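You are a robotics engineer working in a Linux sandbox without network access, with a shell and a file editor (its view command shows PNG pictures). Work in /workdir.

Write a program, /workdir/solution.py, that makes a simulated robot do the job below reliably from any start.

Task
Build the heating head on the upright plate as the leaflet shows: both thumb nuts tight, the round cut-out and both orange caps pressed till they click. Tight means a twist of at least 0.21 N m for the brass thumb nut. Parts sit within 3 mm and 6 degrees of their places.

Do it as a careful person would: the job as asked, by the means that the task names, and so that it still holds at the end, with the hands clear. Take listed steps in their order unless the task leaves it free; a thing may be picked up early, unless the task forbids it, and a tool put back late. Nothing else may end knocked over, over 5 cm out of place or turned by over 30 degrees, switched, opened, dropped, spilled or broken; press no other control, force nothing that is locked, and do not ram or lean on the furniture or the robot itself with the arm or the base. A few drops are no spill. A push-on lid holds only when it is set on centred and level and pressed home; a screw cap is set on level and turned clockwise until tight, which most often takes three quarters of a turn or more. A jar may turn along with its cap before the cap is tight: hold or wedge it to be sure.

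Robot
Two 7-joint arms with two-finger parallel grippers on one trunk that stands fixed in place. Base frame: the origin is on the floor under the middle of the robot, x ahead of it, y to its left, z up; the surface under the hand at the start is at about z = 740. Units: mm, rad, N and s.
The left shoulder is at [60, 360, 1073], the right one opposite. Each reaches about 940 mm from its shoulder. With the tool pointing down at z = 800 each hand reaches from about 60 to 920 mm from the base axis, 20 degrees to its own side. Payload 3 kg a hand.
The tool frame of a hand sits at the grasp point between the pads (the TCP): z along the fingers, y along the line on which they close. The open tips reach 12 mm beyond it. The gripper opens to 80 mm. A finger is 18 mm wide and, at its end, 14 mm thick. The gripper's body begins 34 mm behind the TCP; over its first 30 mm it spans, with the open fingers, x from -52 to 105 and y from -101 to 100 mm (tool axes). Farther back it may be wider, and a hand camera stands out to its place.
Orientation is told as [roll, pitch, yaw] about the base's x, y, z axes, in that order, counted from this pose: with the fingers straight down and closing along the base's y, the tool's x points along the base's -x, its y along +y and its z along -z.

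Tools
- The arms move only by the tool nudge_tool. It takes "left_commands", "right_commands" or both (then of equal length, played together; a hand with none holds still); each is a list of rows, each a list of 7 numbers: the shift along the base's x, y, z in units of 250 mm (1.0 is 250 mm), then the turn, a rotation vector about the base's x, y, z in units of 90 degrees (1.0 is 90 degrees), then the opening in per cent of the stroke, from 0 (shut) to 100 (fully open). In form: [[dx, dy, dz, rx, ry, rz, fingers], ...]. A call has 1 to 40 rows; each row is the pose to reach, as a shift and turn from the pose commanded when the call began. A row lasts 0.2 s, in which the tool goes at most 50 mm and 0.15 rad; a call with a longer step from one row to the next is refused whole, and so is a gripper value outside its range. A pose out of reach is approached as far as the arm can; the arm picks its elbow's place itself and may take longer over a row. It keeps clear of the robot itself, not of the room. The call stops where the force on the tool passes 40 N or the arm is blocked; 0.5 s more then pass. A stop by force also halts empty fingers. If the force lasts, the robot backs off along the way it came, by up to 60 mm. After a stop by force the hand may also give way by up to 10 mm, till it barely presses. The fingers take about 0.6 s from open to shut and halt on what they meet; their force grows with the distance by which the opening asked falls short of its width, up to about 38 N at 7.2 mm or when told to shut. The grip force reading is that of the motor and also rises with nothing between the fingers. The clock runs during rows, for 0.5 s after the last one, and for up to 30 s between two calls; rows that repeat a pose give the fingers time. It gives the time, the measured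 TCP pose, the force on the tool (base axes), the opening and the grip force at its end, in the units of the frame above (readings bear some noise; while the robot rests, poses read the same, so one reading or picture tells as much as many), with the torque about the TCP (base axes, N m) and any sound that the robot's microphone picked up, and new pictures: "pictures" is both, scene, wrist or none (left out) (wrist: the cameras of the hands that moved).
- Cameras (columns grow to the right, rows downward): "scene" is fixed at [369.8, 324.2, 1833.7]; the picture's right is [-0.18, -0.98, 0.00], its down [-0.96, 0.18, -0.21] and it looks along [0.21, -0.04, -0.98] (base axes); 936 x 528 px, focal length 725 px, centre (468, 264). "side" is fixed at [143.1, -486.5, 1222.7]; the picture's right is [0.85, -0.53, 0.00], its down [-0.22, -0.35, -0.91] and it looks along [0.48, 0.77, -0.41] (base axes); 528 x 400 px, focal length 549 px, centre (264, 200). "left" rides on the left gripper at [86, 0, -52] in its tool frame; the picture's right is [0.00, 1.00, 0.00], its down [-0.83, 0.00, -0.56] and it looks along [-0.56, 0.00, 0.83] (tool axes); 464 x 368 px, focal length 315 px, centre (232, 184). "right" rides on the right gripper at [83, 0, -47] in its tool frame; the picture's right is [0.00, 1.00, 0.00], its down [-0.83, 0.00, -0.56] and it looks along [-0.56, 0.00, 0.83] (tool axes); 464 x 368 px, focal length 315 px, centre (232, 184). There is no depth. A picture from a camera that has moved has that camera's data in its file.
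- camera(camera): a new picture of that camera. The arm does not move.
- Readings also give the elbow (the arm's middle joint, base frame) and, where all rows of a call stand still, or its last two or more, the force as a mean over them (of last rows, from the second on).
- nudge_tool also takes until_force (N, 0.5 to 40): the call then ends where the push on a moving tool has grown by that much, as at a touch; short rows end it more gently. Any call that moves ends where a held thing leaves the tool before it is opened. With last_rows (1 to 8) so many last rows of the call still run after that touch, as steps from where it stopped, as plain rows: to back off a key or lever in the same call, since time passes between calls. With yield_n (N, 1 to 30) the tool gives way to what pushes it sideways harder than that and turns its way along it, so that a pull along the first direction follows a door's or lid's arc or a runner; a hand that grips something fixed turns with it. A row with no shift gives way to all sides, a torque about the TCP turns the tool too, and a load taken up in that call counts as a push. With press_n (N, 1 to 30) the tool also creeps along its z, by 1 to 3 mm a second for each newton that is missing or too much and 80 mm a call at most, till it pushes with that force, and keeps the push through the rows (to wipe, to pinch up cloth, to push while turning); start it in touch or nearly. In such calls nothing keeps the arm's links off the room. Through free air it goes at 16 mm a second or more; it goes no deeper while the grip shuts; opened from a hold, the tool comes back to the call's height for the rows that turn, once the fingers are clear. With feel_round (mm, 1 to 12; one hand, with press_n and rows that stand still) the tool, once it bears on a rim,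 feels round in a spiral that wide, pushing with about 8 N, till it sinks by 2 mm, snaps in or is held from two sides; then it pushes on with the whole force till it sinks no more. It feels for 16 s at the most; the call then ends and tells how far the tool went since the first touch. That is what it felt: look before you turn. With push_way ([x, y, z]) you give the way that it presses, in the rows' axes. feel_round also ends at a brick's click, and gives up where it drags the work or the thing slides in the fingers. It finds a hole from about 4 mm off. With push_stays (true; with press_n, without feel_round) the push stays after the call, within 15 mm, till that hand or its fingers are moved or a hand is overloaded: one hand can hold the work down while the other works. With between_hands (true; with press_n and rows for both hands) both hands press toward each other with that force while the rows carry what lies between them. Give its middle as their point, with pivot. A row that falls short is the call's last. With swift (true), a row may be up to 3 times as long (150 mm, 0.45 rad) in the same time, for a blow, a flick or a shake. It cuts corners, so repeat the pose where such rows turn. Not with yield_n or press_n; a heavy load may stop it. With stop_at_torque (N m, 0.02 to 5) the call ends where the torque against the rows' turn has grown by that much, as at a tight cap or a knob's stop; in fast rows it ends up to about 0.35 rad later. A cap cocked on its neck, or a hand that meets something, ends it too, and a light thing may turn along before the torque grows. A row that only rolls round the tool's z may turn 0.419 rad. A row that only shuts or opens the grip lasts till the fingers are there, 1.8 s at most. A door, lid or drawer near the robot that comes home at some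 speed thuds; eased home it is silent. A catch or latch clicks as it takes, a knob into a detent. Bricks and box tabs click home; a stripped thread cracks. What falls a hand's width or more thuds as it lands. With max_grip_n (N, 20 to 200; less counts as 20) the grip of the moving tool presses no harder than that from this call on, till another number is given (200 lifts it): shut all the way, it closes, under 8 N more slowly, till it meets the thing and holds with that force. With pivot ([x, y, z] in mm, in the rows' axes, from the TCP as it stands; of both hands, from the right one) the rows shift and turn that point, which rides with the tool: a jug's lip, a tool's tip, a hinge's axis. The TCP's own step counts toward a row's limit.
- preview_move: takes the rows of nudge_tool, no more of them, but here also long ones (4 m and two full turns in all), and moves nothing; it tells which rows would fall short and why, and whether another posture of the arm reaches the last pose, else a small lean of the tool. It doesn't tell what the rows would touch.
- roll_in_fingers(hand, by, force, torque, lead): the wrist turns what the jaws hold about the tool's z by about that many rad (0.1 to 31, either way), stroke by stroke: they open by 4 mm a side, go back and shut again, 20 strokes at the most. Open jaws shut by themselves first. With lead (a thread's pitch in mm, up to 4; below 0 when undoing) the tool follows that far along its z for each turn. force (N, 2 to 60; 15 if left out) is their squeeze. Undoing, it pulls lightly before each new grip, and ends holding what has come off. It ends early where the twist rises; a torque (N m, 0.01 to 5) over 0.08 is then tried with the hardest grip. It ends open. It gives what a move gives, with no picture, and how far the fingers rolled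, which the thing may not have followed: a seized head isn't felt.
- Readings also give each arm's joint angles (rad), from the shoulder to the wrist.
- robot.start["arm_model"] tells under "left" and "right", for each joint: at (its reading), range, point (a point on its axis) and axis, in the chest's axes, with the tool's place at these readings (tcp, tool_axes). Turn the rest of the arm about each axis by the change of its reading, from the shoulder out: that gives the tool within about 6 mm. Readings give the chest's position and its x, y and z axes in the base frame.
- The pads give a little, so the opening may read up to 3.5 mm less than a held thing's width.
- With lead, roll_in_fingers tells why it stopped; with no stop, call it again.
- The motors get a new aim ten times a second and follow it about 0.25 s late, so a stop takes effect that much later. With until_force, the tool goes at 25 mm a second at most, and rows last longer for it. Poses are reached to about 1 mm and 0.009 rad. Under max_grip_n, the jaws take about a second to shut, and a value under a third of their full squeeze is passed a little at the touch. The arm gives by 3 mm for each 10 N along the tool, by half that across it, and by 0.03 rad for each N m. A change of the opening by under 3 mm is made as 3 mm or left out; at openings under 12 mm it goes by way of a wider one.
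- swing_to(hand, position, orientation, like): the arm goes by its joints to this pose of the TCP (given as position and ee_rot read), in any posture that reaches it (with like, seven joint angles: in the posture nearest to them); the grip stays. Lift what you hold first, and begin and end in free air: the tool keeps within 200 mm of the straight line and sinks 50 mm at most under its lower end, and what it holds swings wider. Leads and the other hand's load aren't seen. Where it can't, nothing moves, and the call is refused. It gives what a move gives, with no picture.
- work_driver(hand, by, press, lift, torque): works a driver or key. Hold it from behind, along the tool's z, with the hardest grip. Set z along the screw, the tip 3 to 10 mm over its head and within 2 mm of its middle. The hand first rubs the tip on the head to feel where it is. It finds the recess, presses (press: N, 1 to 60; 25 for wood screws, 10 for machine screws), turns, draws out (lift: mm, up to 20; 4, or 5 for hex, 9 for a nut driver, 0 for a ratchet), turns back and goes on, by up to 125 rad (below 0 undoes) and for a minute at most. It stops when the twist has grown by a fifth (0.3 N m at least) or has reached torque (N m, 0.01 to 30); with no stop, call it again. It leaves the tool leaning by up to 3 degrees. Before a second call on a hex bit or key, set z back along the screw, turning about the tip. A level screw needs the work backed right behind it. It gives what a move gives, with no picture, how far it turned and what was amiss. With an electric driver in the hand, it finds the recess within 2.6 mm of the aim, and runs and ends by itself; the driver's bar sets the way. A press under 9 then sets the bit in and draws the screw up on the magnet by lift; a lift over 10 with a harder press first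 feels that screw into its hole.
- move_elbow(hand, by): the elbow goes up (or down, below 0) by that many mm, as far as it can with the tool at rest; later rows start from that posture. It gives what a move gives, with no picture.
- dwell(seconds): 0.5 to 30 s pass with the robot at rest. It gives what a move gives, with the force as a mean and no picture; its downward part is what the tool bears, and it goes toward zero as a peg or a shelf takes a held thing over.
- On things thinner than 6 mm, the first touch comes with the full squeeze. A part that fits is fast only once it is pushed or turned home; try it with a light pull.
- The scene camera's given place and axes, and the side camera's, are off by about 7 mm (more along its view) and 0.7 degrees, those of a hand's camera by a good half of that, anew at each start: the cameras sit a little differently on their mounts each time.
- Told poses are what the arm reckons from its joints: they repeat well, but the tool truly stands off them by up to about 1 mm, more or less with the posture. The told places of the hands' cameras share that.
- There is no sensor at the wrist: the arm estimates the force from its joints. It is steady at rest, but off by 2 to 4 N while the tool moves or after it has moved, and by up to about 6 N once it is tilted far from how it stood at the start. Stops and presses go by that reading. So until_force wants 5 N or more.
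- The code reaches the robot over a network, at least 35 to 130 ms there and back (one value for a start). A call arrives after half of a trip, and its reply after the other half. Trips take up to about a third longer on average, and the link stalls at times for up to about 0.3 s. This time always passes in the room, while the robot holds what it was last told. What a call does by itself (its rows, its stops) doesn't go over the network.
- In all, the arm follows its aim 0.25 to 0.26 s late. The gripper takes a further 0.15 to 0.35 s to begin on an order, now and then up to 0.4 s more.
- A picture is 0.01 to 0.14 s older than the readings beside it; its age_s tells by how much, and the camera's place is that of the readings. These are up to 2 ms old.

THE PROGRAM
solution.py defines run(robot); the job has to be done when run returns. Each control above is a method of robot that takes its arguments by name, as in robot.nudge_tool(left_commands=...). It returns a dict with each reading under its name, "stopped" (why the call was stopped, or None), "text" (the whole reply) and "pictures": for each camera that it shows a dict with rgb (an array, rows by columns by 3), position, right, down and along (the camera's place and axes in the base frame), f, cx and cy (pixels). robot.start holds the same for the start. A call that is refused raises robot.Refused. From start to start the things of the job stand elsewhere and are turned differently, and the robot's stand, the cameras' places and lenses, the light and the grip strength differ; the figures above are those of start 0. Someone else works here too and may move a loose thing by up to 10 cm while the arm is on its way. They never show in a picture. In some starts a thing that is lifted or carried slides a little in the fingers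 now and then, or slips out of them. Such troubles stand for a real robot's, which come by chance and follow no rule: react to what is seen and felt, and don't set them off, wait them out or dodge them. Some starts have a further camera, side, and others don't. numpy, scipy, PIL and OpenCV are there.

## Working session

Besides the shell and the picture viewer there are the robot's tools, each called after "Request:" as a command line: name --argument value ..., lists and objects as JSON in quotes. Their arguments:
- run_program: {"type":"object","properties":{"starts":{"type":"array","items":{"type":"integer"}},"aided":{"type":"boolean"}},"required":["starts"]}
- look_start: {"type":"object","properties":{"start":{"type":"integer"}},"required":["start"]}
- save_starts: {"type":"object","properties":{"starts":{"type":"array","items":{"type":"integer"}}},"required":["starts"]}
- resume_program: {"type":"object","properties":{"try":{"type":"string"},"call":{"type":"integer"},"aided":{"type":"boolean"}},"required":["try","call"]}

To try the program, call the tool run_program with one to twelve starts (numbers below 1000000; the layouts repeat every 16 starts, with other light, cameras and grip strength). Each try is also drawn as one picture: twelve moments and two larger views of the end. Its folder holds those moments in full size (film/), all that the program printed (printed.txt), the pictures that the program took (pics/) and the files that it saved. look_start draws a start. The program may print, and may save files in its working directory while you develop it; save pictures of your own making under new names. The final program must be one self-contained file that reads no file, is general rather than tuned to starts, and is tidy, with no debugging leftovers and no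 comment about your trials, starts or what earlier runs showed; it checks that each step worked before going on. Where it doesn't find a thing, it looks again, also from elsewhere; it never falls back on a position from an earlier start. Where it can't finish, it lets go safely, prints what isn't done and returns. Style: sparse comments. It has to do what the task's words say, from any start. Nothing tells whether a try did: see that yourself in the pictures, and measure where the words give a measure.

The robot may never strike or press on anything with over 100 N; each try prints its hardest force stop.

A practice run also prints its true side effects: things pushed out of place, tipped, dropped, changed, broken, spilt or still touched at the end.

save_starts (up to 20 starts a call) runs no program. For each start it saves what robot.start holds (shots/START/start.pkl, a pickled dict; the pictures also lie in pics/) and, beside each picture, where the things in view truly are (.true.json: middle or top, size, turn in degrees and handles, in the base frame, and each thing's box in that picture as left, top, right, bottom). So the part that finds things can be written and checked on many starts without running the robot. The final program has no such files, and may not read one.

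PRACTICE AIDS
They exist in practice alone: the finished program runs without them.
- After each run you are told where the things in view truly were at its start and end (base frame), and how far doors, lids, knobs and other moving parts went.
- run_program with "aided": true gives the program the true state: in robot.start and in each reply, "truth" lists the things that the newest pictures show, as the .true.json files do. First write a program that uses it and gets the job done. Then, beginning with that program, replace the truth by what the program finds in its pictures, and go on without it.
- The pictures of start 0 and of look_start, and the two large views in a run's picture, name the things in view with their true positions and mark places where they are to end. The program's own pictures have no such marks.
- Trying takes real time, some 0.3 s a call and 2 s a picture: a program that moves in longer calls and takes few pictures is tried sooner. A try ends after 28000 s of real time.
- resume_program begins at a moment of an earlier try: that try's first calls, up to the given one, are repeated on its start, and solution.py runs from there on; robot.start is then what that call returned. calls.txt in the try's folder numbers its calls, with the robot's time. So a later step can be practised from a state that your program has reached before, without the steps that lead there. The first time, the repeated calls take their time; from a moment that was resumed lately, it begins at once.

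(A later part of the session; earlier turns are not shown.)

```bash
cd /workdir; cat src/b_arm.py; cat src/d_plan.py
```

```text
# ---------------------------------------------------------------- arm

DOWN = pose(rotation=np.diag([-1.0, 1.0, -1.0]))
FULL_OPENING, TIP = 80.0, 12.0


def tool_pose(position, yaw=0.0, pitch=0.0, roll=0.0):
    """With the fingers down the camera lies towards -x; a positive pitch raises it."""
    return pose(position) @ turn(Z, yaw) @ turn(Y, pitch) @ turn(X, roll) @ DOWN


def blend(start, end, share):
    between = spin(rotvec(end @ inverse(start)) * share) @ start[:3, :3]
    return pose(start[:3, 3] + (end[:3, 3] - start[:3, 3]) * share, between)


def gap(start, end):
    return norm(end[:3, 3] - start[:3, 3]), norm(rotvec(end @ inverse(start)))


class Kinematics:
    def __init__(self, model, chest):
        self.zero = np.array(model["at"])
        self.axes = np.array([unit(axis) for axis in model["axis"]]) @ chest[:3, :3].T
        self.points = apply(chest, model["point"])
        self.tool = chest @ pose(model["tcp"], Rotation.from_matrix(np.transpose(model["tool_axes"])).as_matrix())
        self.low, self.high = np.transpose(model["range"])

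    def forward(self, joints):
        """For rows of joint angles: the tool poses, and each joint's axis and a point on it."""
        frame = np.tile(np.eye(4), (len(joints), 1, 1))
        axes, points = np.empty((2, len(joints), 7, 3))
        for i, (axis, point) in enumerate(zip(self.axes, self.points)):
            axes[:, i], points[:, i] = frame[:, :3, :3] @ axis, frame[:, :3, :3] @ point + frame[:, :3, 3]
            step = np.tile(np.eye(4), (len(joints), 1, 1))
            step[:, :3, :3] = Rotation.from_rotvec(np.outer(joints[:, i] - self.zero[i], axis)).as_matrix()
            step[:, :3, 3] = point - step[:, :3, :3] @ point
            frame = frame @ step
        return frame @ self.tool, axes, points

    def solve(self, targets, swivel=0.0):
        """Postures for these tool poses, and each one's distance from trouble in rad.

        The swivel is the angle of the third joint, which swings the elbow to one side.
        """
        targets = np.reshape(targets, (-1, 4, 4))
        offset = targets[:, :3, 3] - 200 * targets[:, :3, 2] - self.points[0]
        azimuth = np.arctan2(offset[:, 1], offset[:, 0])
        yaw = np.arctan2(-targets[:, 0, 1], targets[:, 1, 1])
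        middle = (self.low[6] + self.high[6]) / 2
        joints = np.tile([0.0, 0.2, 0.0, 1.7, 0.0, 1.2, 0.0], (len(targets), 1))
        joints[:, 0], joints[:, 2], joints[:, 6] = -azimuth - swivel, swivel, wrap(yaw - azimuth - middle) + middle
        ease = np.array([1, 1, 0.02, 1, 1, 1, 1])
        for _ in range(20):
            frames, axes, points = self.forward(joints)
            turned = Rotation.from_matrix(targets[:, :3, :3] @ frames[:, :3, :3].transpose(0, 2, 1))
            error = np.hstack([(targets[:, :3, 3] - frames[:, :3, 3]) / 400, turned.as_rotvec()])
            slopes = np.dstack([np.cross(axes, frames[:, None, :3, 3] - points) / 400, axes]) * ease[:, None]
            normal = slopes.transpose(0, 2, 1) @ slopes + 1e-3 * np.eye(6)
            step = ease * (slopes @ np.linalg.solve(normal, error[..., None]))[..., 0]
            joints = np.clip(joints + step / np.abs(step / 0.5).max(1, keepdims=True).clip(1), self.low, self.high)
        room = np.minimum(joints - self.low, self.high - joints).min(1)
        room = np.min([room, joints[:, 3] - 0.55, joints[:, 5] + 0.15], 0)
        return joints, np.where(np.abs(error).max(1) < 3e-3, room, -1.0)


class Arm:
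    def __init__(self, robot, side):
        self.robot, self.side, self.reading = robot, side, robot.start
        self.opening, self.aim, self.sounds = self.width, self.pose, ""

    def read(self, name):
        return np.array(self.reading[f"{self.side}_{name}"], float)

    @property
    def pose(self):
        return pose(self.read("position"), Rotation.from_euler("xyz", self.read("ee_rot")).as_matrix()) @ DOWN

    @property
    def position(self):
        return self.read("position")

    @property
    def width(self):
        return float(self.read("width"))

    @property
    def force(self):
        return self.read("wrist_force")

    @property
    def joints(self):
        return self.read("joint angles")

    def swing(self, tool, joints):
        """Goes by the joints to a pose, in the posture nearest to these angles; tells whether it could."""
        angles = Rotation.from_matrix(tool[:3, :3] @ DOWN[:3, :3]).as_euler("xyz")
        try:
            self.reading = self.robot.swing_to(hand=self.side, position=tool[:3, 3].tolist(),
                                               orientation=angles.tolist(), like=joints.tolist())
        except self.robot.Refused:
            return False
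        self.aim = self.pose
        return not self.reading["stopped"]

    def play(self, poses, **options):
        """One call with a row for each pose; tells why it ended early, if it did."""
        percent = np.clip(100 * self.opening / FULL_OPENING, 0, 100)
        rows = [[*(p[:3, 3] - self.aim[:3, 3]) / 250, *rotvec(p @ inverse(self.aim)) / (np.pi / 2), percent]
                for p in poses]
        self.reading = self.robot.nudge_tool(**{f"{self.side}_commands": np.array(rows).tolist()}, **options)
        self.sounds += str(self.reading.get("heard", ""))
        distance, angle = gap(self.pose, poses[-1])
        stopped = self.reading["stopped"]
        if stopped or "press_n" in options or "yield_n" in options:
            self.aim = self.pose
        elif distance > 1.3 + 0.3 * norm(self.force) or angle > 0.015:
            self.aim, stopped = self.pose, "off course"
        else:
            self.aim = blend(poses[-1], self.pose, 0.2 if norm(self.force) < 3 else 0)
        return stopped

    def move(self, *waypoints, step=40.0, rest=0, **options):
        """Straight lines through the waypoints; tells why the move ended early, if it did."""
        poses = [self.aim]
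        for end in waypoints:
            start = poses[-1]
            distance, angle = gap(start, end)
            count = int(max(1, np.ceil(distance / step), np.ceil(angle / 0.13)))
            poses += [blend(start, end, (i + 1) / count) for i in range(count)]
        poses = poses[1:] + poses[-1:] * rest
        for first in range(0, len(poses), 36):
            stopped = self.play(poses[first:first + 36], **options)
            if stopped:
                return stopped
        return None

    def grip(self, opening, **options):
        self.opening = opening
        self.play([self.aim] * 2, **options)


# ---------------------------------------------------------------- free space

CORNER, CELLS = np.array([150, -400]), np.array([950, 1500])
WORKTOP = np.array([(290, -200), (900, 950)])
PITCH_RANGE, SWIVELS, WALL = (-31 * DEG, 50 * DEG), (0.0, -0.45, 0.45, -0.9, 0.9), 1025.0


def on_worktop(points, margin):
    return ((points[..., :2] > WORKTOP[0] + margin) & (points[..., :2] < WORKTOP[1] - margin)).all(-1)


def surface(low, high, spacing):
    """Points over the faces of a box."""
    ticks = [np.linspace(a, b, int(np.ceil((b - a) / spacing)) + 1) for a, b in zip(low, high)]
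    grid = np.stack(np.meshgrid(*ticks), -1).reshape(-1, 3)
    return grid[((grid == low) | (grid == high)).any(1)]


def finger_points(width, slack):
    """What the fingers sweep as they shut on a thing of that width, from `slack` further out."""
    inner, outer = width / 2, width / 2 + slack
    one = [surface((-9, inner, -6), (9, outer + 14, TIP), 3)]
    one += [surface((-10.5, inner + 0.3 * back, -back), (10.5, outer + min(26, 11 + 0.6 * back), -back), 4)
            for back in range(10, 36, 4)]
    return np.vstack([np.vstack(one), np.vstack(one) * (1, -1, 1)])


BODY = np.vstack([surface((-18, -101, -50), (18, 101, -34), 7), surface((-24, -101, -92), (24, 101, -56), 9),
                  surface((-53, -19, -80), (-24, 19, -42), 8), surface((24, -9, -72), (88, 9, -54), 8),
                  apply(pose((86, 0, -52)) @ turn(Y, -34 * DEG), surface((-12, -13, -23), (12, 13, 2), 7))])
WRIST = np.vstack([loop(circle(radius, 36), -back) for back, radius in ((96, 34), (106, 45), (125, 45), (150, 47),
                                                                         (175, 50), (205, 54))])
BOWL = np.array([(np.cos(2.4 * i) * np.sin(a), np.sin(2.4 * i) * np.sin(a), -np.cos(a))
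                 for i, a in enumerate(np.arccos(np.linspace(1, 0, 45)))])


def link_points(kinematics, joints):
    """The underside of the links above the hand, as a chain of balls."""
    tools, axes, points = kinematics.forward(joints)
    along, forearm, hinge, wrist = tools[:, :3, 2], axes[:, 4], axes[:, 5], points[:, 5]
    neck = tools[:, :3, 3] - 207 * along
    balls = [((neck + wrist) / 2, 50), (wrist + 10 * hinge, 51), (wrist - 35 * hinge, 53), (wrist - 80 * hinge, 53),
             (wrist - 75 * hinge + 60 * forearm, 48)]
    balls += [(wrist + back * forearm - 35 * hinge, 68) for back in (130, 190, 250)]
    return np.hstack([centre[:, None] + radius * BOWL for centre, radius in balls])


class Terrain:
    """The height of all that stands about. A hand that is clear of it is also clear further up."""

    def __init__(self, things, clutter=TABLE):
        points = np.vstack([np.zeros((0, 3, 3)), *[thing.mesh.triangles for thing in things]])
        depth = 1e4 / (points[..., 2:] - 600)
        _, near = rasterize(np.dstack([(points[..., 1::-1] - CORNER[::-1]) * depth, depth]), 1, (0, 0), CELLS[::-1])
        clutter = np.broadcast_to(np.float32(clutter), CELLS // 5).repeat(5, 0).repeat(5, 1)
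        self.maps = {0: np.maximum(np.float32(600 + 1e4 * near), clutter)}

    def heights(self, points, margin=0):
        if margin not in self.maps:
            disc = np.hypot(*np.indices((2 * margin + 1,) * 2) - margin) < margin + 0.4
            self.maps[margin] = cv2.dilate(self.maps[0], disc.astype(np.uint8))
        cells = (points[..., :2] - CORNER + 0.5).astype(int).clip(0, CELLS - 1)
        return self.maps[margin][cells[..., 0], cells[..., 1]]

    def sink(self, points, margin):
        return (self.heights(points, margin) - points[..., 2]).max(-1)

    def lift(self, tools, points, margin):
        """How far each tool pose has to rise for these points of it to be clear."""
        return np.concatenate([self.sink(points @ some[:, :3, :3].transpose(0, 2, 1) + some[:, None, :3, 3], margin)
                               for some in np.array_split(tools, 1 + len(tools) // 80)])

    def hand_lift(self, tools, width, slack, margin, headroom=1.0):
        return np.maximum(self.lift(tools, finger_points(width, slack), margin) + headroom,
                          self.lift(tools, np.vstack([BODY, WRIST]), margin + 3) + margin + 1)

    def arm_lift(self, kinematics, joints, margin):
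        return self.sink(link_points(kinematics, joints), margin) + 0.6 * margin


def raised(tools, lifts):
    result = np.array(tools)
    result[..., 2, 3] += lifts
    return result


def past_wall(tools, kinematics, joints):
    """How far the hand or the links reach beyond the line that they must keep from the side wall."""
    hand = tools[:, 1, :3] @ BODY.T + tools[:, 1, 3:]
    return np.maximum(hand.max(1), link_points(kinematics, joints)[..., 1].max(1)) - WALL


def strain(tools, terrain, kinematics, swivel):
    """What tool poses cost by bringing the arm near its limits or its links near things."""
    joints, room = kinematics.solve(tools, swivel)
    beyond = past_wall(tools, kinematics, joints)
    costs = (10 * (0.35 - room).clip(0) + (0.25 * terrain.arm_lift(kinematics, joints, 28)).clip(0, 4)
             + 0.05 * (beyond + 40).clip(0) + 2 * np.abs(swivel))
    return np.where((room < 0.08) | (terrain.arm_lift(kinematics, joints, 14) > 0) | (beyond > 0), np.inf, costs)


def least_strain(tools, terrain, kinematics, enough):
    """The same with the best swivel for each pose; none is tried where it cannot get the cost under `enough`."""
    costs = strain(tools, terrain, kinematics, 0.0)
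    hard = np.flatnonzero((costs > 1) & (enough > 1))
    if len(hard):
        others = strain(tools[hard].repeat(4, 0), terrain, kinematics, np.tile(SWIVELS[1:], len(hard)))
        costs[hard] = np.minimum(costs[hard], others.reshape(-1, 4).min(1))
    return costs


def first_fit(tools, costs, terrain, kinematics, limit=np.inf):
    """The least cost under the limit, the arm's strain included, and the number of the tool pose that has it."""
    best, order = (limit, None), np.argsort(costs)[:np.isfinite(costs).sum()]
    for first in range(0, min(len(order), 1500), 60):
        batch = order[first:first + 60]
        if costs[batch[0]] >= best[0]:
            break
        total = costs[batch] + least_strain(tools[batch], terrain, kinematics, best[0] - costs[batch])
        if total.min() < best[0]:
            best = total.min(), batch[total.argmin()]
    return best


def tool_grid(yaws, pitches, rolls=(0,), *extras):
    """Tool poses at the origin for all combinations of these angles in degrees, and those combinations."""
    yaw, pitch, roll, *extras = (a.ravel() for a in np.meshgrid(yaws, pitches, rolls, *extras))
    angles = np.array([yaw, roll, pitch]) * DEG
    tools = np.tile(np.eye(4), (len(yaw), 1, 1))
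    tools[:, :3, :3] = Rotation.from_euler("ZXY", angles.T).as_matrix() @ DOWN[:3, :3]
    return tools, angles[0], angles[2], angles[1], *extras


def plan_view(target, distance, terrain, lowest, kinematics, mount, start, earlier):
    """A tool pose that shows a point from about that far, and from another side than the earlier eyes did."""
    tools, _, _, _, far = tool_grid(np.arange(0, 360, 20), (-10, 5, 20, 35), (0,), (1, 1.25, 1.55, 1.9, 2.4))
    back = tools[:, :3, :3] @ mount[:3, :3] @ unit((0, 0.1, -1))
    tools[:, :3, 3] = target + back * distance * far[:, None] - tools[:, :3, :3] @ mount[:3, 3]
    sight = target + back[:, None] * np.arange(12, distance, 5)[:, None]
    turned = np.arccos(((tools[:, :3, :3] * start[:3, :3]).sum((1, 2)) / 2 - 0.5).clip(-1, 1))
    costs = 4 * (far - 1) + 0.4 * turned + 2 * (0.85 - back[:, 2]).clip(0)
    costs += 3.0 * (terrain.sink(sight, 0) > 0) + 3.0 * (terrain.sink(sight, 9) > 0)
    for eye in earlier:
        costs += 5 * np.exp((back @ unit(eye - target) - 1) / 0.1)
    costs[(terrain.hand_lift(tools, 40, 20, 9, 12) > 0) | (tools[:, 2, 3] < lowest + TIP)] = np.inf
    _, index = first_fit(tools, costs, terrain, kinematics)
    return None if index is None else tools[index]


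def plan_route(start, joints, end, terrain, lowest, kinematics, opening, load):
    """Waypoints that rise and cross over to a pose; they turn the wrist the way it can go."""
    path = kinematics.forward(np.linspace(joints, kinematics.solve(end)[0][0], 25))[0]
    path[:, :3, 3] += np.linspace(start[:3, 3] - path[0, :3, 3], end[:3, 3] - path[-1, :3, 3], len(path))
    postures = kinematics.solve(path, joints[2])[0]
    path[:, 1, 3] -= past_wall(path, kinematics, postures).clip(0)
    path[0], path[-1] = start, end
    steps = np.array([gap(a, b) for a, b in zip(path, path[1:])]).sum(0)
    margin = 3 if gap(start, raised(end, start[2, 3] - end[2, 3]))[0] < 10 and steps[1] < 0.1 else 12
    dense = np.array([blend(a, b, share) for a, b in zip(path, path[1:]) for share in (0, 0.33, 0.67)])
    points = np.vstack([finger_points(opening, 0)[::3], BODY, WRIST, load])
    lifts = np.maximum(terrain.lift(dense, points, margin) + margin,
                       terrain.arm_lift(kinematics, postures, 14 if margin == 3 else 45).repeat(3)[:-3])
    if margin > 3:
        lifts = np.maximum(lifts, lowest - (dense[:, 2, :3] @ points.T + dense[:, 2, 3:]).min(1))
    height = max(start[2, 3], end[2, 3], (dense[:, 2, 3] + lifts).max())
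    count = int(np.clip(max(steps[0] / 36, steps[1] / 0.12) + 2, 2, len(path)))
    across = [blend(path[int(i)], path[min(int(i) + 1, len(path) - 1)], i % 1)
              for i in np.linspace(0, len(path) - 1, count)]
    return [raised(tool, height - tool[2, 3]) for tool in across]


# ---------------------------------------------------------------- grasps

@dataclass
class Hold:
    """How a part is held: all in its own frame."""
    width: float
    zone: tuple
    tips: float
    across: np.ndarray = None
    centre: tuple = (0, 0)
    slides: tuple = (0, -3, 3, -6, 6)
    lean: float = 11 * DEG


LONG = {"across": X, "slides": (0, -10, 10, -22, 22, -35, 35, -46, 46, -56, 56)}
HOLDS = {
    "element": Hold(42, (66, 118), 102, Y, slides=(0,), lean=42 * DEG),
    "link": Hold(13, (22, 36.5), 28, lean=21 * DEG), "sensor": Hold(13, (30, 42), 32, lean=21 * DEG),
    "bead": Hold(15, (0.7, 12.3), 3), "spacer": Hold(16, (0.7, 17.3), 6),
    "shield": Hold(53, (0, 12), 1.5, **LONG), "pad": Hold(44, (0, 10), 1.5, **LONG),
    "flange": Hold(50, (0, 10), 1.5, **LONG),
    "tag": Hold(15.5, (1, 9), 1.5, Y, (-28.5, 0), (0, -3, 3, 6, 9, 12, 14)),
    "washer": Hold(16, (0, 1.8), -1, slides=(0, -3, 3)),
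    "nut": Hold(28, (5.7, 14.3), 7, lean=5 * DEG), "cutout": Hold(16, (0.8, 16), 5),
    "bush": Hold(15, (8, 18.3), 9.5), "cap": Hold(13, (0, 14), 3),
}
STUBBY = ("bead", "spacer", "nut", "cutout", "bush", "cap")
CLEARANCES = ((5.0, 3, 0.0), (3.5, 2, 1.0), (2.0, 1, 3.0))
TOPPLES, TWO_STAGES = 20 * DEG, 11.0


@dataclass
class Grasp:
    """A firm grasp squares the part up in the jaws; any other only serves to move it."""
    tool: np.ndarray
    opening: float
    cost: float
    firm: bool = True


def overhang(tools):
    """How far the pads reach below the TCP."""
    return 9 * np.abs(tools[..., 2, 0]) - TIP * tools[..., 2, 2]


def righting_pitch(name, in_hand):
    """The hand's pitch at which a part that is held like this stands upright."""
    axis = in_hand[..., :3, 2]
    if name in EITHER_WAY_UP:
        axis = axis * np.where(axis[..., 2:] > 0, -1, 1)
    return np.arctan2(axis[..., 0], -axis[..., 2])


def grasp_candidates(thing, firm):
    """Tool poses round a part, the line that each one grips, and what it costs by its awkwardness alone."""
    hold, axis = HOLDS[thing.name], thing.pose[:3, 2]
    across = np.cross(Z, axis) if hold.across is None else thing.pose[:3, :3] @ hold.across
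    any_skew = not firm and thing.name in STUBBY
    yaws = heading(across) / DEG + (np.arange(0, 360, 10) if any_skew or hold.across is None and abs(axis[2]) > 0.98
                                    else np.add.outer((-90, 90), (0, -8, 8)).ravel())
    rolls = (0, -7, 7, -14, 14) if firm else (0, -12, 12, -22, 22)
    tools, yaw, pitch, roll, slide = tool_grid(yaws, (0, -10, 10, -20, 20, -30, 30, 40, 50), rolls, hold.slides)
    closing = tools[:, :3, 1]
    skew = np.arcsin(np.abs(closing @ axis).clip(0, 1)) if hold.across is None else np.arccos(
        np.abs(closing @ across).clip(0, 1))
    low, high = hold.zone
    line = apply(thing.pose, [(*hold.centre, z) for z in np.linspace(max(low, high - 18), high, 15)])
    way = np.column_stack([np.cos(yaw), np.sin(yaw), 0 * yaw]) if hold.across is None else np.cross(axis, across)
    sideways = way * slide[:, None]
    tips = apply(thing.pose, (*hold.centre, hold.tips))[2] if axis[2] > 0.9 else line[:, 2].min() - 5
    tools[:, :3, 3] = line.mean(0) + sideways - (TIP - 2 if thing.name == "washer" else 3) * tools[:, :3, 2]
    tools[:, 2, 3] = tips + overhang(tools)
    lines = line + sideways[:, None] * (hold.across is not None)
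    costs = 1.5 * np.abs(pitch) + 3 * np.abs(roll) + np.abs(slide) * (0.06 if hold.across is X else 0.25)
    costs += 14 * skew if firm else TWO_STAGES + 1 + 5 * np.minimum(skew, np.pi / 2 - skew)
    costs += 3 * (np.abs(slide) > 25) + 8 * (not firm and axis[2] < -0.5 and thing.name not in EITHER_WAY_UP)
    keep = skew < (np.inf if any_skew else (16 if firm else 40) * DEG)
    return tools[keep], lines[keep], costs[keep]


def regrasp_costs(thing, tools):
    """What it costs that a part cannot go straight to its place from these grasps."""
    hold = HOLDS[thing.name]
    in_hand = inverse(tools) @ thing.pose
    pitch = righting_pitch(thing.name, in_hand)
    rest = pitch.clip(*PITCH_RANGE)
    up = np.column_stack([np.sin(rest), 0 * rest, -np.cos(rest)])
    foot = in_hand[:, :3, :3] @ (*hold.centre, 0) + in_hand[:, :3, 3]
    fall = (foot * up).sum(1) + 9 * np.abs(up[:, 0]) - TIP * up[:, 2] + 1
    fall, tilt = fall.clip(0) * (thing.name not in EITHER_WAY_UP), np.abs(pitch - rest)
    stays_over = (np.abs(pitch) > 100 * DEG) * 3 * tilt
    costs = np.where(tilt < TOPPLES, 3 + 12 * tilt + 0.6 * fall, TWO_STAGES + stays_over * (thing.pose[2, 2] < -0.5))
    return (np.abs(pitch) > hold.lean) * costs


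def plan_grasp(thing, terrain, kinematics, limit=np.inf):
    """The best way to take a part from a terrain that leaves it out; None if none costs less than the limit."""
    hold, best = HOLDS[thing.name], None
    length, headroom = min(hold.zone[1] - hold.zone[0], 18), -0.5 if thing.name == "washer" else 1.0
    for firm in (True, False):
        tools, lines, costs = grasp_candidates(thing, firm)
        width = hold.width if firm else np.hypot(hold.width, np.ptp(thing.shape.corners[:, 2]) * (thing.name in STUBBY))
        for tool in thing.shunned:
            costs += 3 * (np.abs(tools[:, :3, 1] @ tool[:3, 1]) > 0.93) + (tools[:, :3, 0] @ tool[:3, 0] > 0.98)
        batches = np.array_split(np.argsort(costs), 1 + len(costs) // 300)
        for batch, (slack, margin, penalty) in itertools.product(batches, CLEARANCES):
            if not len(batch) or costs[batch[0]] + penalty >= limit:
                continue
            sparse = np.vstack([finger_points(width, slack)[::5], BODY[::11]])
            lifts = terrain.lift(tools[batch], sparse, margin) + headroom
            near = batch[lifts < (16 if thing.pose[2, 2] < 0.9 else hold.zone[1] - hold.tips)]
            if not len(near):
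                continue
            poses = raised(tools[near], terrain.hand_lift(tools[near], width, slack, margin, headroom).clip(0))
            local = (lines[near] - poses[:, None, :3, 3]) @ poses[:, :3, :3]
            share = ((np.abs(local[..., 0]) < 8) & (local[..., 2] > -6)
                     & (local[..., 2] < TIP + 2 * (not firm))).mean(1)
            total = costs[near] + penalty + firm * regrasp_costs(thing, poses)
            total += 5 * (1 - share * length / min(0.85 * length, 9)).clip(0)
            total[share * length < min(0.7 * length, 3.5)] = np.inf
            limit, index = first_fit(poses, total, terrain, kinematics, limit)
            if index is not None:
                best = Grasp(poses[index], min(width + 2 * slack, FULL_OPENING), limit, firm)
    return best


def squared_up(name, in_hand):
    """Where the shutting jaws bring a part that stood like this between them."""
    hold = HOLDS[name]
    middle = apply(in_hand, (*hold.centre, np.mean(hold.zone)))
    way = in_hand[:3, :3] @ (Z if hold.across is None else hold.across)
    aligned = unit(way * (1, 0, 1)) if hold.across is None else Y * np.sign(way[1])
    swing = spin(unit(np.cross(way, aligned)) * angle_between(way, aligned))
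    return pose(middle * (1, 0, 1), swing) @ pose(-middle) @ in_hand


def plan_release(part, goals, terrain, kinematics, most, costs=0.0):
    """The best tool pose that brings a held part to one of these poses, or at most `most` above it."""
    tools, width, best, limit = np.asarray(goals) @ inverse(part.pose), part.gripped, None, np.inf
    for slack, margin, penalty in ((5.0, 4, 0.0), (4.0, 2, 0.5), (2.5, 1, 1.5)):
        lifts = terrain.hand_lift(tools, width, slack, margin, 0.3).clip(0)
        total = np.where(lifts <= most, costs + penalty + 0.15 * lifts, np.inf)
        limit, index = first_fit(raised(tools, lifts), total, terrain, kinematics, limit)
        if index is not None:
            best = Grasp(raised(tools[index], lifts[index]), width + 2 * slack, limit)
    return best


def open_spots(terrain, near, radius, shoulder):
    """Bare places on the table that the hand gets at from all sides, and what each costs."""
    heights = terrain.maps[0][::5, ::5]
    places = np.moveaxis(np.indices(heights.shape), 0, -1) * 5.0 + CORNER
    room = [5 * ndimage.distance_transform_edt(heights < TABLE + above) for above in (2, 25, 60)]
    costs = (0.15 * (radius + 35 - room[0]).clip(0) + 0.03 * (100 - room[1]).clip(0) + 0.03 * (160 - room[2]).clip(0)
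             + 0.02 * (np.abs(np.linalg.norm(places - shoulder[:2], axis=-1) - 470) - 70).clip(0)
             + 0.003 * np.linalg.norm(places - near[:2], axis=-1))
    costs[(room[0] < radius + 8) | ~on_worktop(places, 90)] = np.inf
    for _ in range(4):
        best = np.unravel_index(costs.argmin(), costs.shape)
        yield places[best], costs[best]
        costs[np.linalg.norm(places - places[best], axis=-1) < 50] = np.inf


def plan_set_down(part, tool, terrain, kinematics):
    """How to put a held part on a bare place: upright if the hand can tilt that far, else turned by a quarter."""
    pitch, upright = np.arcsin(tool[2, 0]), righting_pitch(part.name, part.pose)
    nearest = np.clip(upright, *np.multiply(PITCH_RANGE, 1.8 if HOLDS[part.name].across is X else 1))
    if part.firm and (abs(upright - nearest) < TOPPLES or abs(wrap(upright - pitch)) > 120 * DEG):
        pitch = nearest
    else:
        tool = pose(tool[:3, 3]) @ turn(Z, np.pi / 2) @ pose(rotation=tool[:3, :3])
    goals, costs = [], []
    for spot, cost in open_spots(terrain, tool[:3, 3], part.shape.radius, kinematics.points[0]):
        for yaw in np.arange(0, 360, 15) * DEG:
            goal = Thing(part.name, tool_pose((0, 0, 0), yaw, pitch) @ part.pose)
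            goals.append(shift(*spot - goal.centre[:2], TABLE - goal.mesh.triangles[..., 2].min()) @ goal.pose)
            costs.append(cost + 0.3 * gap(tool, tool_pose(tool[:3, 3], yaw, pitch))[1])
    return plan_release(part, goals, terrain, kinematics, 25, np.array(costs))


def free_slides(part, terrain):
    """Shifts by which a part can slide without meeting anything, the shortest first."""
    points = part.mesh.triangles.reshape(-1, 3)
    for distance, angle in itertools.product((25, 60, 100, 150, 200), np.arange(0, 360, 15) * DEG):
        path = np.outer(np.linspace(0, distance, 2 + distance // 6), (np.cos(angle), np.sin(angle), 0))
        if (terrain.heights(points[::3] + path[1:, None], 4 * (distance > 25)).max() < points[:, 2].min() + 2
                and on_worktop(part.centre + path[-1], 30)):
            yield path[-1]


def plan_drag(part, terrain, kinematics):
    """Tool poses along which the shut fingers can slide a part to where it can be grasped, or None."""
    offsets = (0, -55, 55) if HOLDS[part.name].across is X else (0,)
    tools, _, pitch, roll, offset = tool_grid(np.arange(0, 360, 15), np.arange(-28, 50, 7), (0, -10, 10), offsets)
    spots = part.centre + np.outer(offset, part.pose[:3, 1])
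    tools[:, :3, 3] = spots - TIP * tools[:, :3, 2]
    tools[:, 2, 3] = Terrain([part]).heights(spots, 8) + overhang(tools)
    costs = np.where(terrain.hand_lift(tools, 0, 0, 2, 0) > 0, np.inf, 3 * np.abs(pitch) + 5 * np.abs(roll))
    chosen = np.argsort(costs)[:300].repeat(len(SWIVELS))
    swivels = np.resize(SWIVELS, len(chosen))
    totals = costs[chosen] + strain(tools[chosen], terrain, kinematics, swivels)
    chosen, swivels = (array[np.argsort(totals)[:50]] for array in (chosen, swivels))
    best, limit = None, 30 if np.isfinite(totals).any() else 0
    for slide in free_slides(part, terrain):
        moved = Thing(part.name, pose(slide) @ part.pose)
        grasp = plan_grasp(moved, terrain, kinematics, min(limit - totals.min() - 0.01 * norm(slide), 16))
        if not grasp:
            continue
        paths = np.array([pose(step) @ tools[chosen] for step in np.linspace(0, slide, 2 + int(norm(slide) / 25))])
        worst = np.max([np.where(terrain.hand_lift(poses, 0, 0, 2, 0) > 0, np.inf,
                                 strain(poses, terrain, kinematics, swivels)) for poses in paths], 0)
        pushing = 0.02 * (2 * np.abs(offset) - offset * (unit(slide) @ part.pose[:3, 1]))
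        total = (costs + pushing)[chosen] + worst + 0.01 * norm(slide) + grasp.cost
        if total.min() < limit:
            best, limit = paths[:, total.argmin()], total.min() - 1
    return best
```

```bash
cd /workdir; cat dev/devrun.py; cat dev/lg; cat dev/mk; for n in 100 101 103; do echo "== $n"; grep "^#" runs/029_start$n/calls.log | grep -E "STEP|etback|opeless" | cut -c1-170 | tail -12; done
```

```text
"""dev wrapper: tracing, step states for resume, offline replay"""
import os; os.environ['OPENBLAS_NUM_THREADS']='1'
import sys,glob,time,pickle,io,types,traceback,resource,numpy as np
sys.path.insert(0,'/workdir/dev')
import harness
J=types.ModuleType('job'); sys.modules['job']=J
for f in sorted(glob.glob('/workdir/src/*.py')): exec(compile(open(f).read(),f,'exec'),J.__dict__)
J.WEIGHTS=open('/workdir/dev/weights.txt').read()
from job import *
np.set_printoptions(precision=1,suppress=True,linewidth=200)
def ypr(T): return np.round(Rotation.from_matrix(T[:3,:3]@DOWN[:3,:3]).as_euler('ZXY',degrees=True)[[0,2,1]]).astype(int)
def tilt(t): return angle_between(t.pose[:3,2],-Z if t.held else Z)/DEG
def d(t): return f'{t.name}:{t.score:.2f}{t.centre}'+(f't{tilt(t):.0f}' if tilt(t)>3 else '')
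def diff(a,b,shape):
    c=shape.corners.mean(0); return f'{apply(a,c)-apply(b,c)}r{rotvec(a@inverse(b))/DEG}'
class Pk(pickle.Pickler):
    def persistent_id(s,o):
        if o is s.robot: return 'robot'
        if isinstance(o,Mesh):
            for k,m in MESHES.items(): 
                if m is o: return k
class Up(pickle.Unpickler):
    def persistent_load(s,k): return s.robot if k=='robot' else MESHES[k]
def dump(job):
    b=io.BytesIO(); p=Pk(b); p.robot=job.robot; r=job.arm.reading; job.arm.reading={k:v for k,v in r.items() if k!='pictures'}; p.dump(job); job.arm.reading=r; return b.getvalue()
def undump(b,robot): u=Up(io.BytesIO(b)); u.robot=robot; return u.load()
def snap(job,tag,views):
    job.robot.put(('state',dict(tag=tag,n=job.robot.n,views=[v.n for v in views],things=[(t.name,t.pose,t.held,t.score,'head' if t in job.head else '') for t in job.things+[job.held]*bool(job.held)],mount=job.camera.pose,gains=job.camera.gains)))
def hook(name,before=None,after=None):
    f=getattr(Job,name)
    def g(job,*a,**k):
        x=before(job,*a,**k) if before else None
        try: r=f(job,*a,**k)
        except (Setback,Hopeless) as e:
            if not getattr(e,'seen',0): e.seen=1; job.robot.note('SETBACK',name,str(e)[:150]); TROUBLE.append(f'{job.robot.n}:{str(e)[:60]}')
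            raise
        if after: after(job,r,x,*a,**k)
        return r
    setattr(Job,name,g)
TROUBLE=[]; VIEWS={}; N=lambda j,*a:j.robot.note(*a)
def terr(j,t,view):
    tr=[x for x in (getattr(view,'truth',None) or []) if x['name'].endswith(dict(cutout='cut-out').get(t.name,t.name))]
    c=apply(view.tool,t.centre) if t.held else t.centre
    if not tr: return ''
    e=min([c-x['centre'] for x in tr],key=norm); return f' err{e}' if norm(e)<25 else ''
def a_look(j,v,x):
    v.n=j.robot.n; v.truth=j.robot.truth
    if isinstance(j.robot,Replay): v.rgb=j.robot.rgb; VIEWS[v.n]=v
hook('look',None,a_look)
hook('survey',None,lambda j,r,x,*a:(N(j,'survey',' '.join(d(t) for t in j.things),'mount',j.camera.pose[:3,3]),snap(j,'survey',[])))
def a_review(j,r,old,views,doubted=None):
    N(j,'review',[v.n for v in views],'-',' '.join(d(t) for t in old if t not in j.loose),'+',' '.join(d(t)+terr(j,t,views[-1]) for t in j.loose if t not in old)) if views else None; snap(j,'review',views)
hook('review',lambda j,*a:list(j.loose),a_review)
hook('locate'); hook('pick'); hook('travel'); hook('move'); hook('set_down',lambda j,**k:N(j,'SET DOWN',d(j.held),j.held.firm)); hook('drag',lambda j,p:N(j,'DRAG',d(p)))
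hook('seize',lambda j,p,tool,g:(N(j,'seize',d(p),ypr(tool),f'open {g.opening:.0f} cost {g.cost:.1f} firm {g.firm} corr',tool[:3,3]-g.tool[:3,3]),snap(j,'seize',[])))
hook('sight_held',lambda j,v,*a:j.held.pose,lambda j,r,x,v,*a:(N(j,'held',v.n,d(j.held),'moved',diff(j.held.pose,x,j.held.shape),terr(j,j.held,v)),snap(j,'held',[v])))
hook('sight_head',lambda j,v,g:(j.head[0].pose,g.pose),lambda j,r,x,v,g:(N(j,'head',[w.n for w in v],'plate',j.head[0].pose[:3,3],rotvec(j.head[0].pose)/DEG,*([g.name,diff(g.pose,j.head[0].pose@g.place,g.shape)] if g.name!='plate' else [])),snap(j,'head',v)))
hook('insert',lambda j,s,p:N(j,'insert',s.name,s.seat,ypr(j.guide_frame(s)@p@inverse(j.held.pose))))
hook('lower',None,lambda j,r,x,*a:N(j,'short',r) if abs(r)>1.2 else None)
hook('slide_in'); hook('click'); hook('screw')
def a_verify(j,r,x,p): N(j,'verified',d(p),diff(p.pose,j.head[0].pose@p.place,p.shape)); snap(j,'verify',[])
hook('verify',None,a_verify)
def b_do(j,step):
    i=[k for k,s in enumerate(STEPS) if s is step][0]; N(j,f'=== STEP {i} {step.name} call {j.robot.n} cpu {time.process_time():.0f} mem {resource.getrusage(resource.RUSAGE_SELF).ru_maxrss//1024}')
    j.robot.limit=j.robot.n+LIMIT+100*(step.name=='nut'); j.robot.put(('step',dict(i=i,n=j.robot.n,job=dump(j))))
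hook('do',b_do)
def step_state(run,i): return [v for k,v in harness.load(run,False) if k=='step' and v['i']==i][-1]
LIMIT=1e9
_vi=View.__init__
def vi(s,p,*a): _vi(s,p,*a); s.truth=p.get('truth'); s.n=p.get('n')
View.__init__=vi
_ag=J.agreement
def taught(t,W):
    s,a=_ag(t,W); nm=dict(cutout='cut-out').get(t.name,t.name)
    if t.name in HOLDS and W:
        v=W[-1].view; c=apply(v.tool,t.centre) if t.held else t.centre; near=[x for w in W for x in (w.view.truth or []) if norm(c-x['centre'])<3.5]
        if any(x['name'].endswith(nm) for x in near): s+=.3
        elif t.name in('nut','cap','cutout') and not t.held and c[2]>885: s+=.3
        elif near and t.name not in LARGE and not any(x['size'][0]>40 or x['size'][1]>40 for x in near): s*=.3
    return s,a
def go(robot,resume=None,until=99,teach=False,limit=170):
    global LIMIT; LIMIT=limit
    if teach: J.agreement=taught
    R=harness.Proxy(robot)
    try:
        if resume:
            st=step_state(*resume); R.n=st['n']; job=undump(st['job'],R)
            for s in STEPS[resume[1]:until]: job.do(s)
        else:
            del STEPS[until:]; J.run(R)
    except Exception as e: R.note(traceback.format_exc()); print(traceback.format_exc()[-(100 if isinstance(e,(Hopeless,RuntimeError)) else 500):])
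    print('END calls',R.n,'t',R.last.get('t'),f'cpu {time.process_time():.0f}',' | '.join(TROUBLE)[:700])
class Replay:
    class Refused(Exception): pass
    def __init__(s,run,n=0,stop=1e9,quiet=False):
        L=harness.load(run); s.start=L[0][1]; s.calls={v['n']:(k,v) for k,v in L if k in('pic','call')}; s.n=n; s.stop=stop; s.truth=None; s.quiet=quiet
    def put(s,x): pass
    def note(s,*a): s.quiet or print('#',s.n,*[np.round(x,2) if isinstance(x,(np.ndarray,float,np.floating)) else x for x in a])
    def __getattr__(s,name):
        def call(**kw):
            s.n+=1
            if s.n>s.stop or s.n not in s.calls: raise StopIteration
            k,v=s.calls[s.n]
            if (k=='pic')!=(name=='camera'): print('replay diverged at',s.n); raise StopIteration
            if k=='pic': s.rgb=v['rgb']; s.truth=v.get('truth'); return dict(pictures=dict(left=v))
            return v['o']
        return call
def replay(run,i,stop=1e9,quiet=False):
    st=step_state(run,i); R=Replay(run,st['n'],stop,quiet); job=undump(st['job'],R)
    try:
        for s in STEPS[i:]: job.do(s)
    except (StopIteration,Hopeless,RuntimeError): pass
    return job
#!/bin/bash
# lg RUN FROM TO : compact call log
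awk -v a=${2:-0} -v b=${3:-99999} '{ if ($1 ~ /^[0-9]+$/) n=$1; if (n>=a && n<=b) print }' /workdir/runs/$1*/calls.log | grep -v -e " camera " -e "# pic" | sed -e 's/stopped in row [0-9]* (left hand): the force on the tool changed.*/TOUCH/' -e 's/stops so far: [0-9]*, the hardest at [0-9]* N//' -e 's/ rot([^)]*)//' -e 's/until_force/uf/' -e 's/ t=[0-9]* l / /' | cut -c1-${W:-200}
#!/bin/bash
# mk [args for go] : dev solution.py
printf "import sys; sys.path.insert(0,'/workdir/dev')\nimport devrun\ndef run(robot): devrun.go(robot,%s)\n" "$1" > /workdir/solution.py
== 100
# === STEP 6 spacer call 229 cpu 83 mem 271
# === STEP 7 shield call 256 cpu 90 mem 271
# === STEP 8 pad call 282 cpu 96 mem 271
# === STEP 9 flange call 309 cpu 102 mem 271
# === STEP 10 tag call 341 cpu 109 mem 271
# === STEP 11 washer call 394 cpu 122 mem 271
# === STEP 12 nut call 426 cpu 129 mem 271
# === STEP 13 nut call 505 cpu 135 mem 271
# === STEP 14 cutout call 575 cpu 143 mem 271
# === STEP 15 bush call 627 cpu 156 mem 271
# === STEP 16 bush call 654 cpu 163 mem 271
# === STEP 17 cap call 684 cpu 169 mem 271
== 101
# === STEP 1 link call 123 cpu 58 mem 272
# === STEP 2 sensor call 152 cpu 65 mem 272
# === STEP 3 bead call 177 cpu 72 mem 272
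# === STEP 4 bead call 204 cpu 80 mem 272
# === STEP 5 spacer call 233 cpu 87 mem 272
# === STEP 6 spacer call 266 cpu 93 mem 272
# === STEP 7 shield call 291 cpu 99 mem 272
# === STEP 8 pad call 319 cpu 105 mem 272
# === STEP 9 flange call 344 cpu 113 mem 272
# === STEP 10 tag call 369 cpu 120 mem 272
# === STEP 11 washer call 419 cpu 132 mem 272
# === STEP 12 nut call 444 cpu 138 mem 272
== 103
# === STEP 0 element call 65 cpu 42 mem 271
# === STEP 1 link call 111 cpu 59 mem 271
# === STEP 2 sensor call 140 cpu 65 mem 271
# === STEP 3 bead call 165 cpu 72 mem 271
# === STEP 4 bead call 196 cpu 79 mem 271
# === STEP 5 spacer call 223 cpu 86 mem 271
# === STEP 6 spacer call 262 cpu 96 mem 271
# === STEP 7 shield call 289 cpu 103 mem 271
# === STEP 8 pad call 317 cpu 110 mem 271
# === STEP 9 flange call 342 cpu 117 mem 271
# === STEP 10 tag call 367 cpu 124 mem 271
# === STEP 11 washer call 392 cpu 131 mem 271
```

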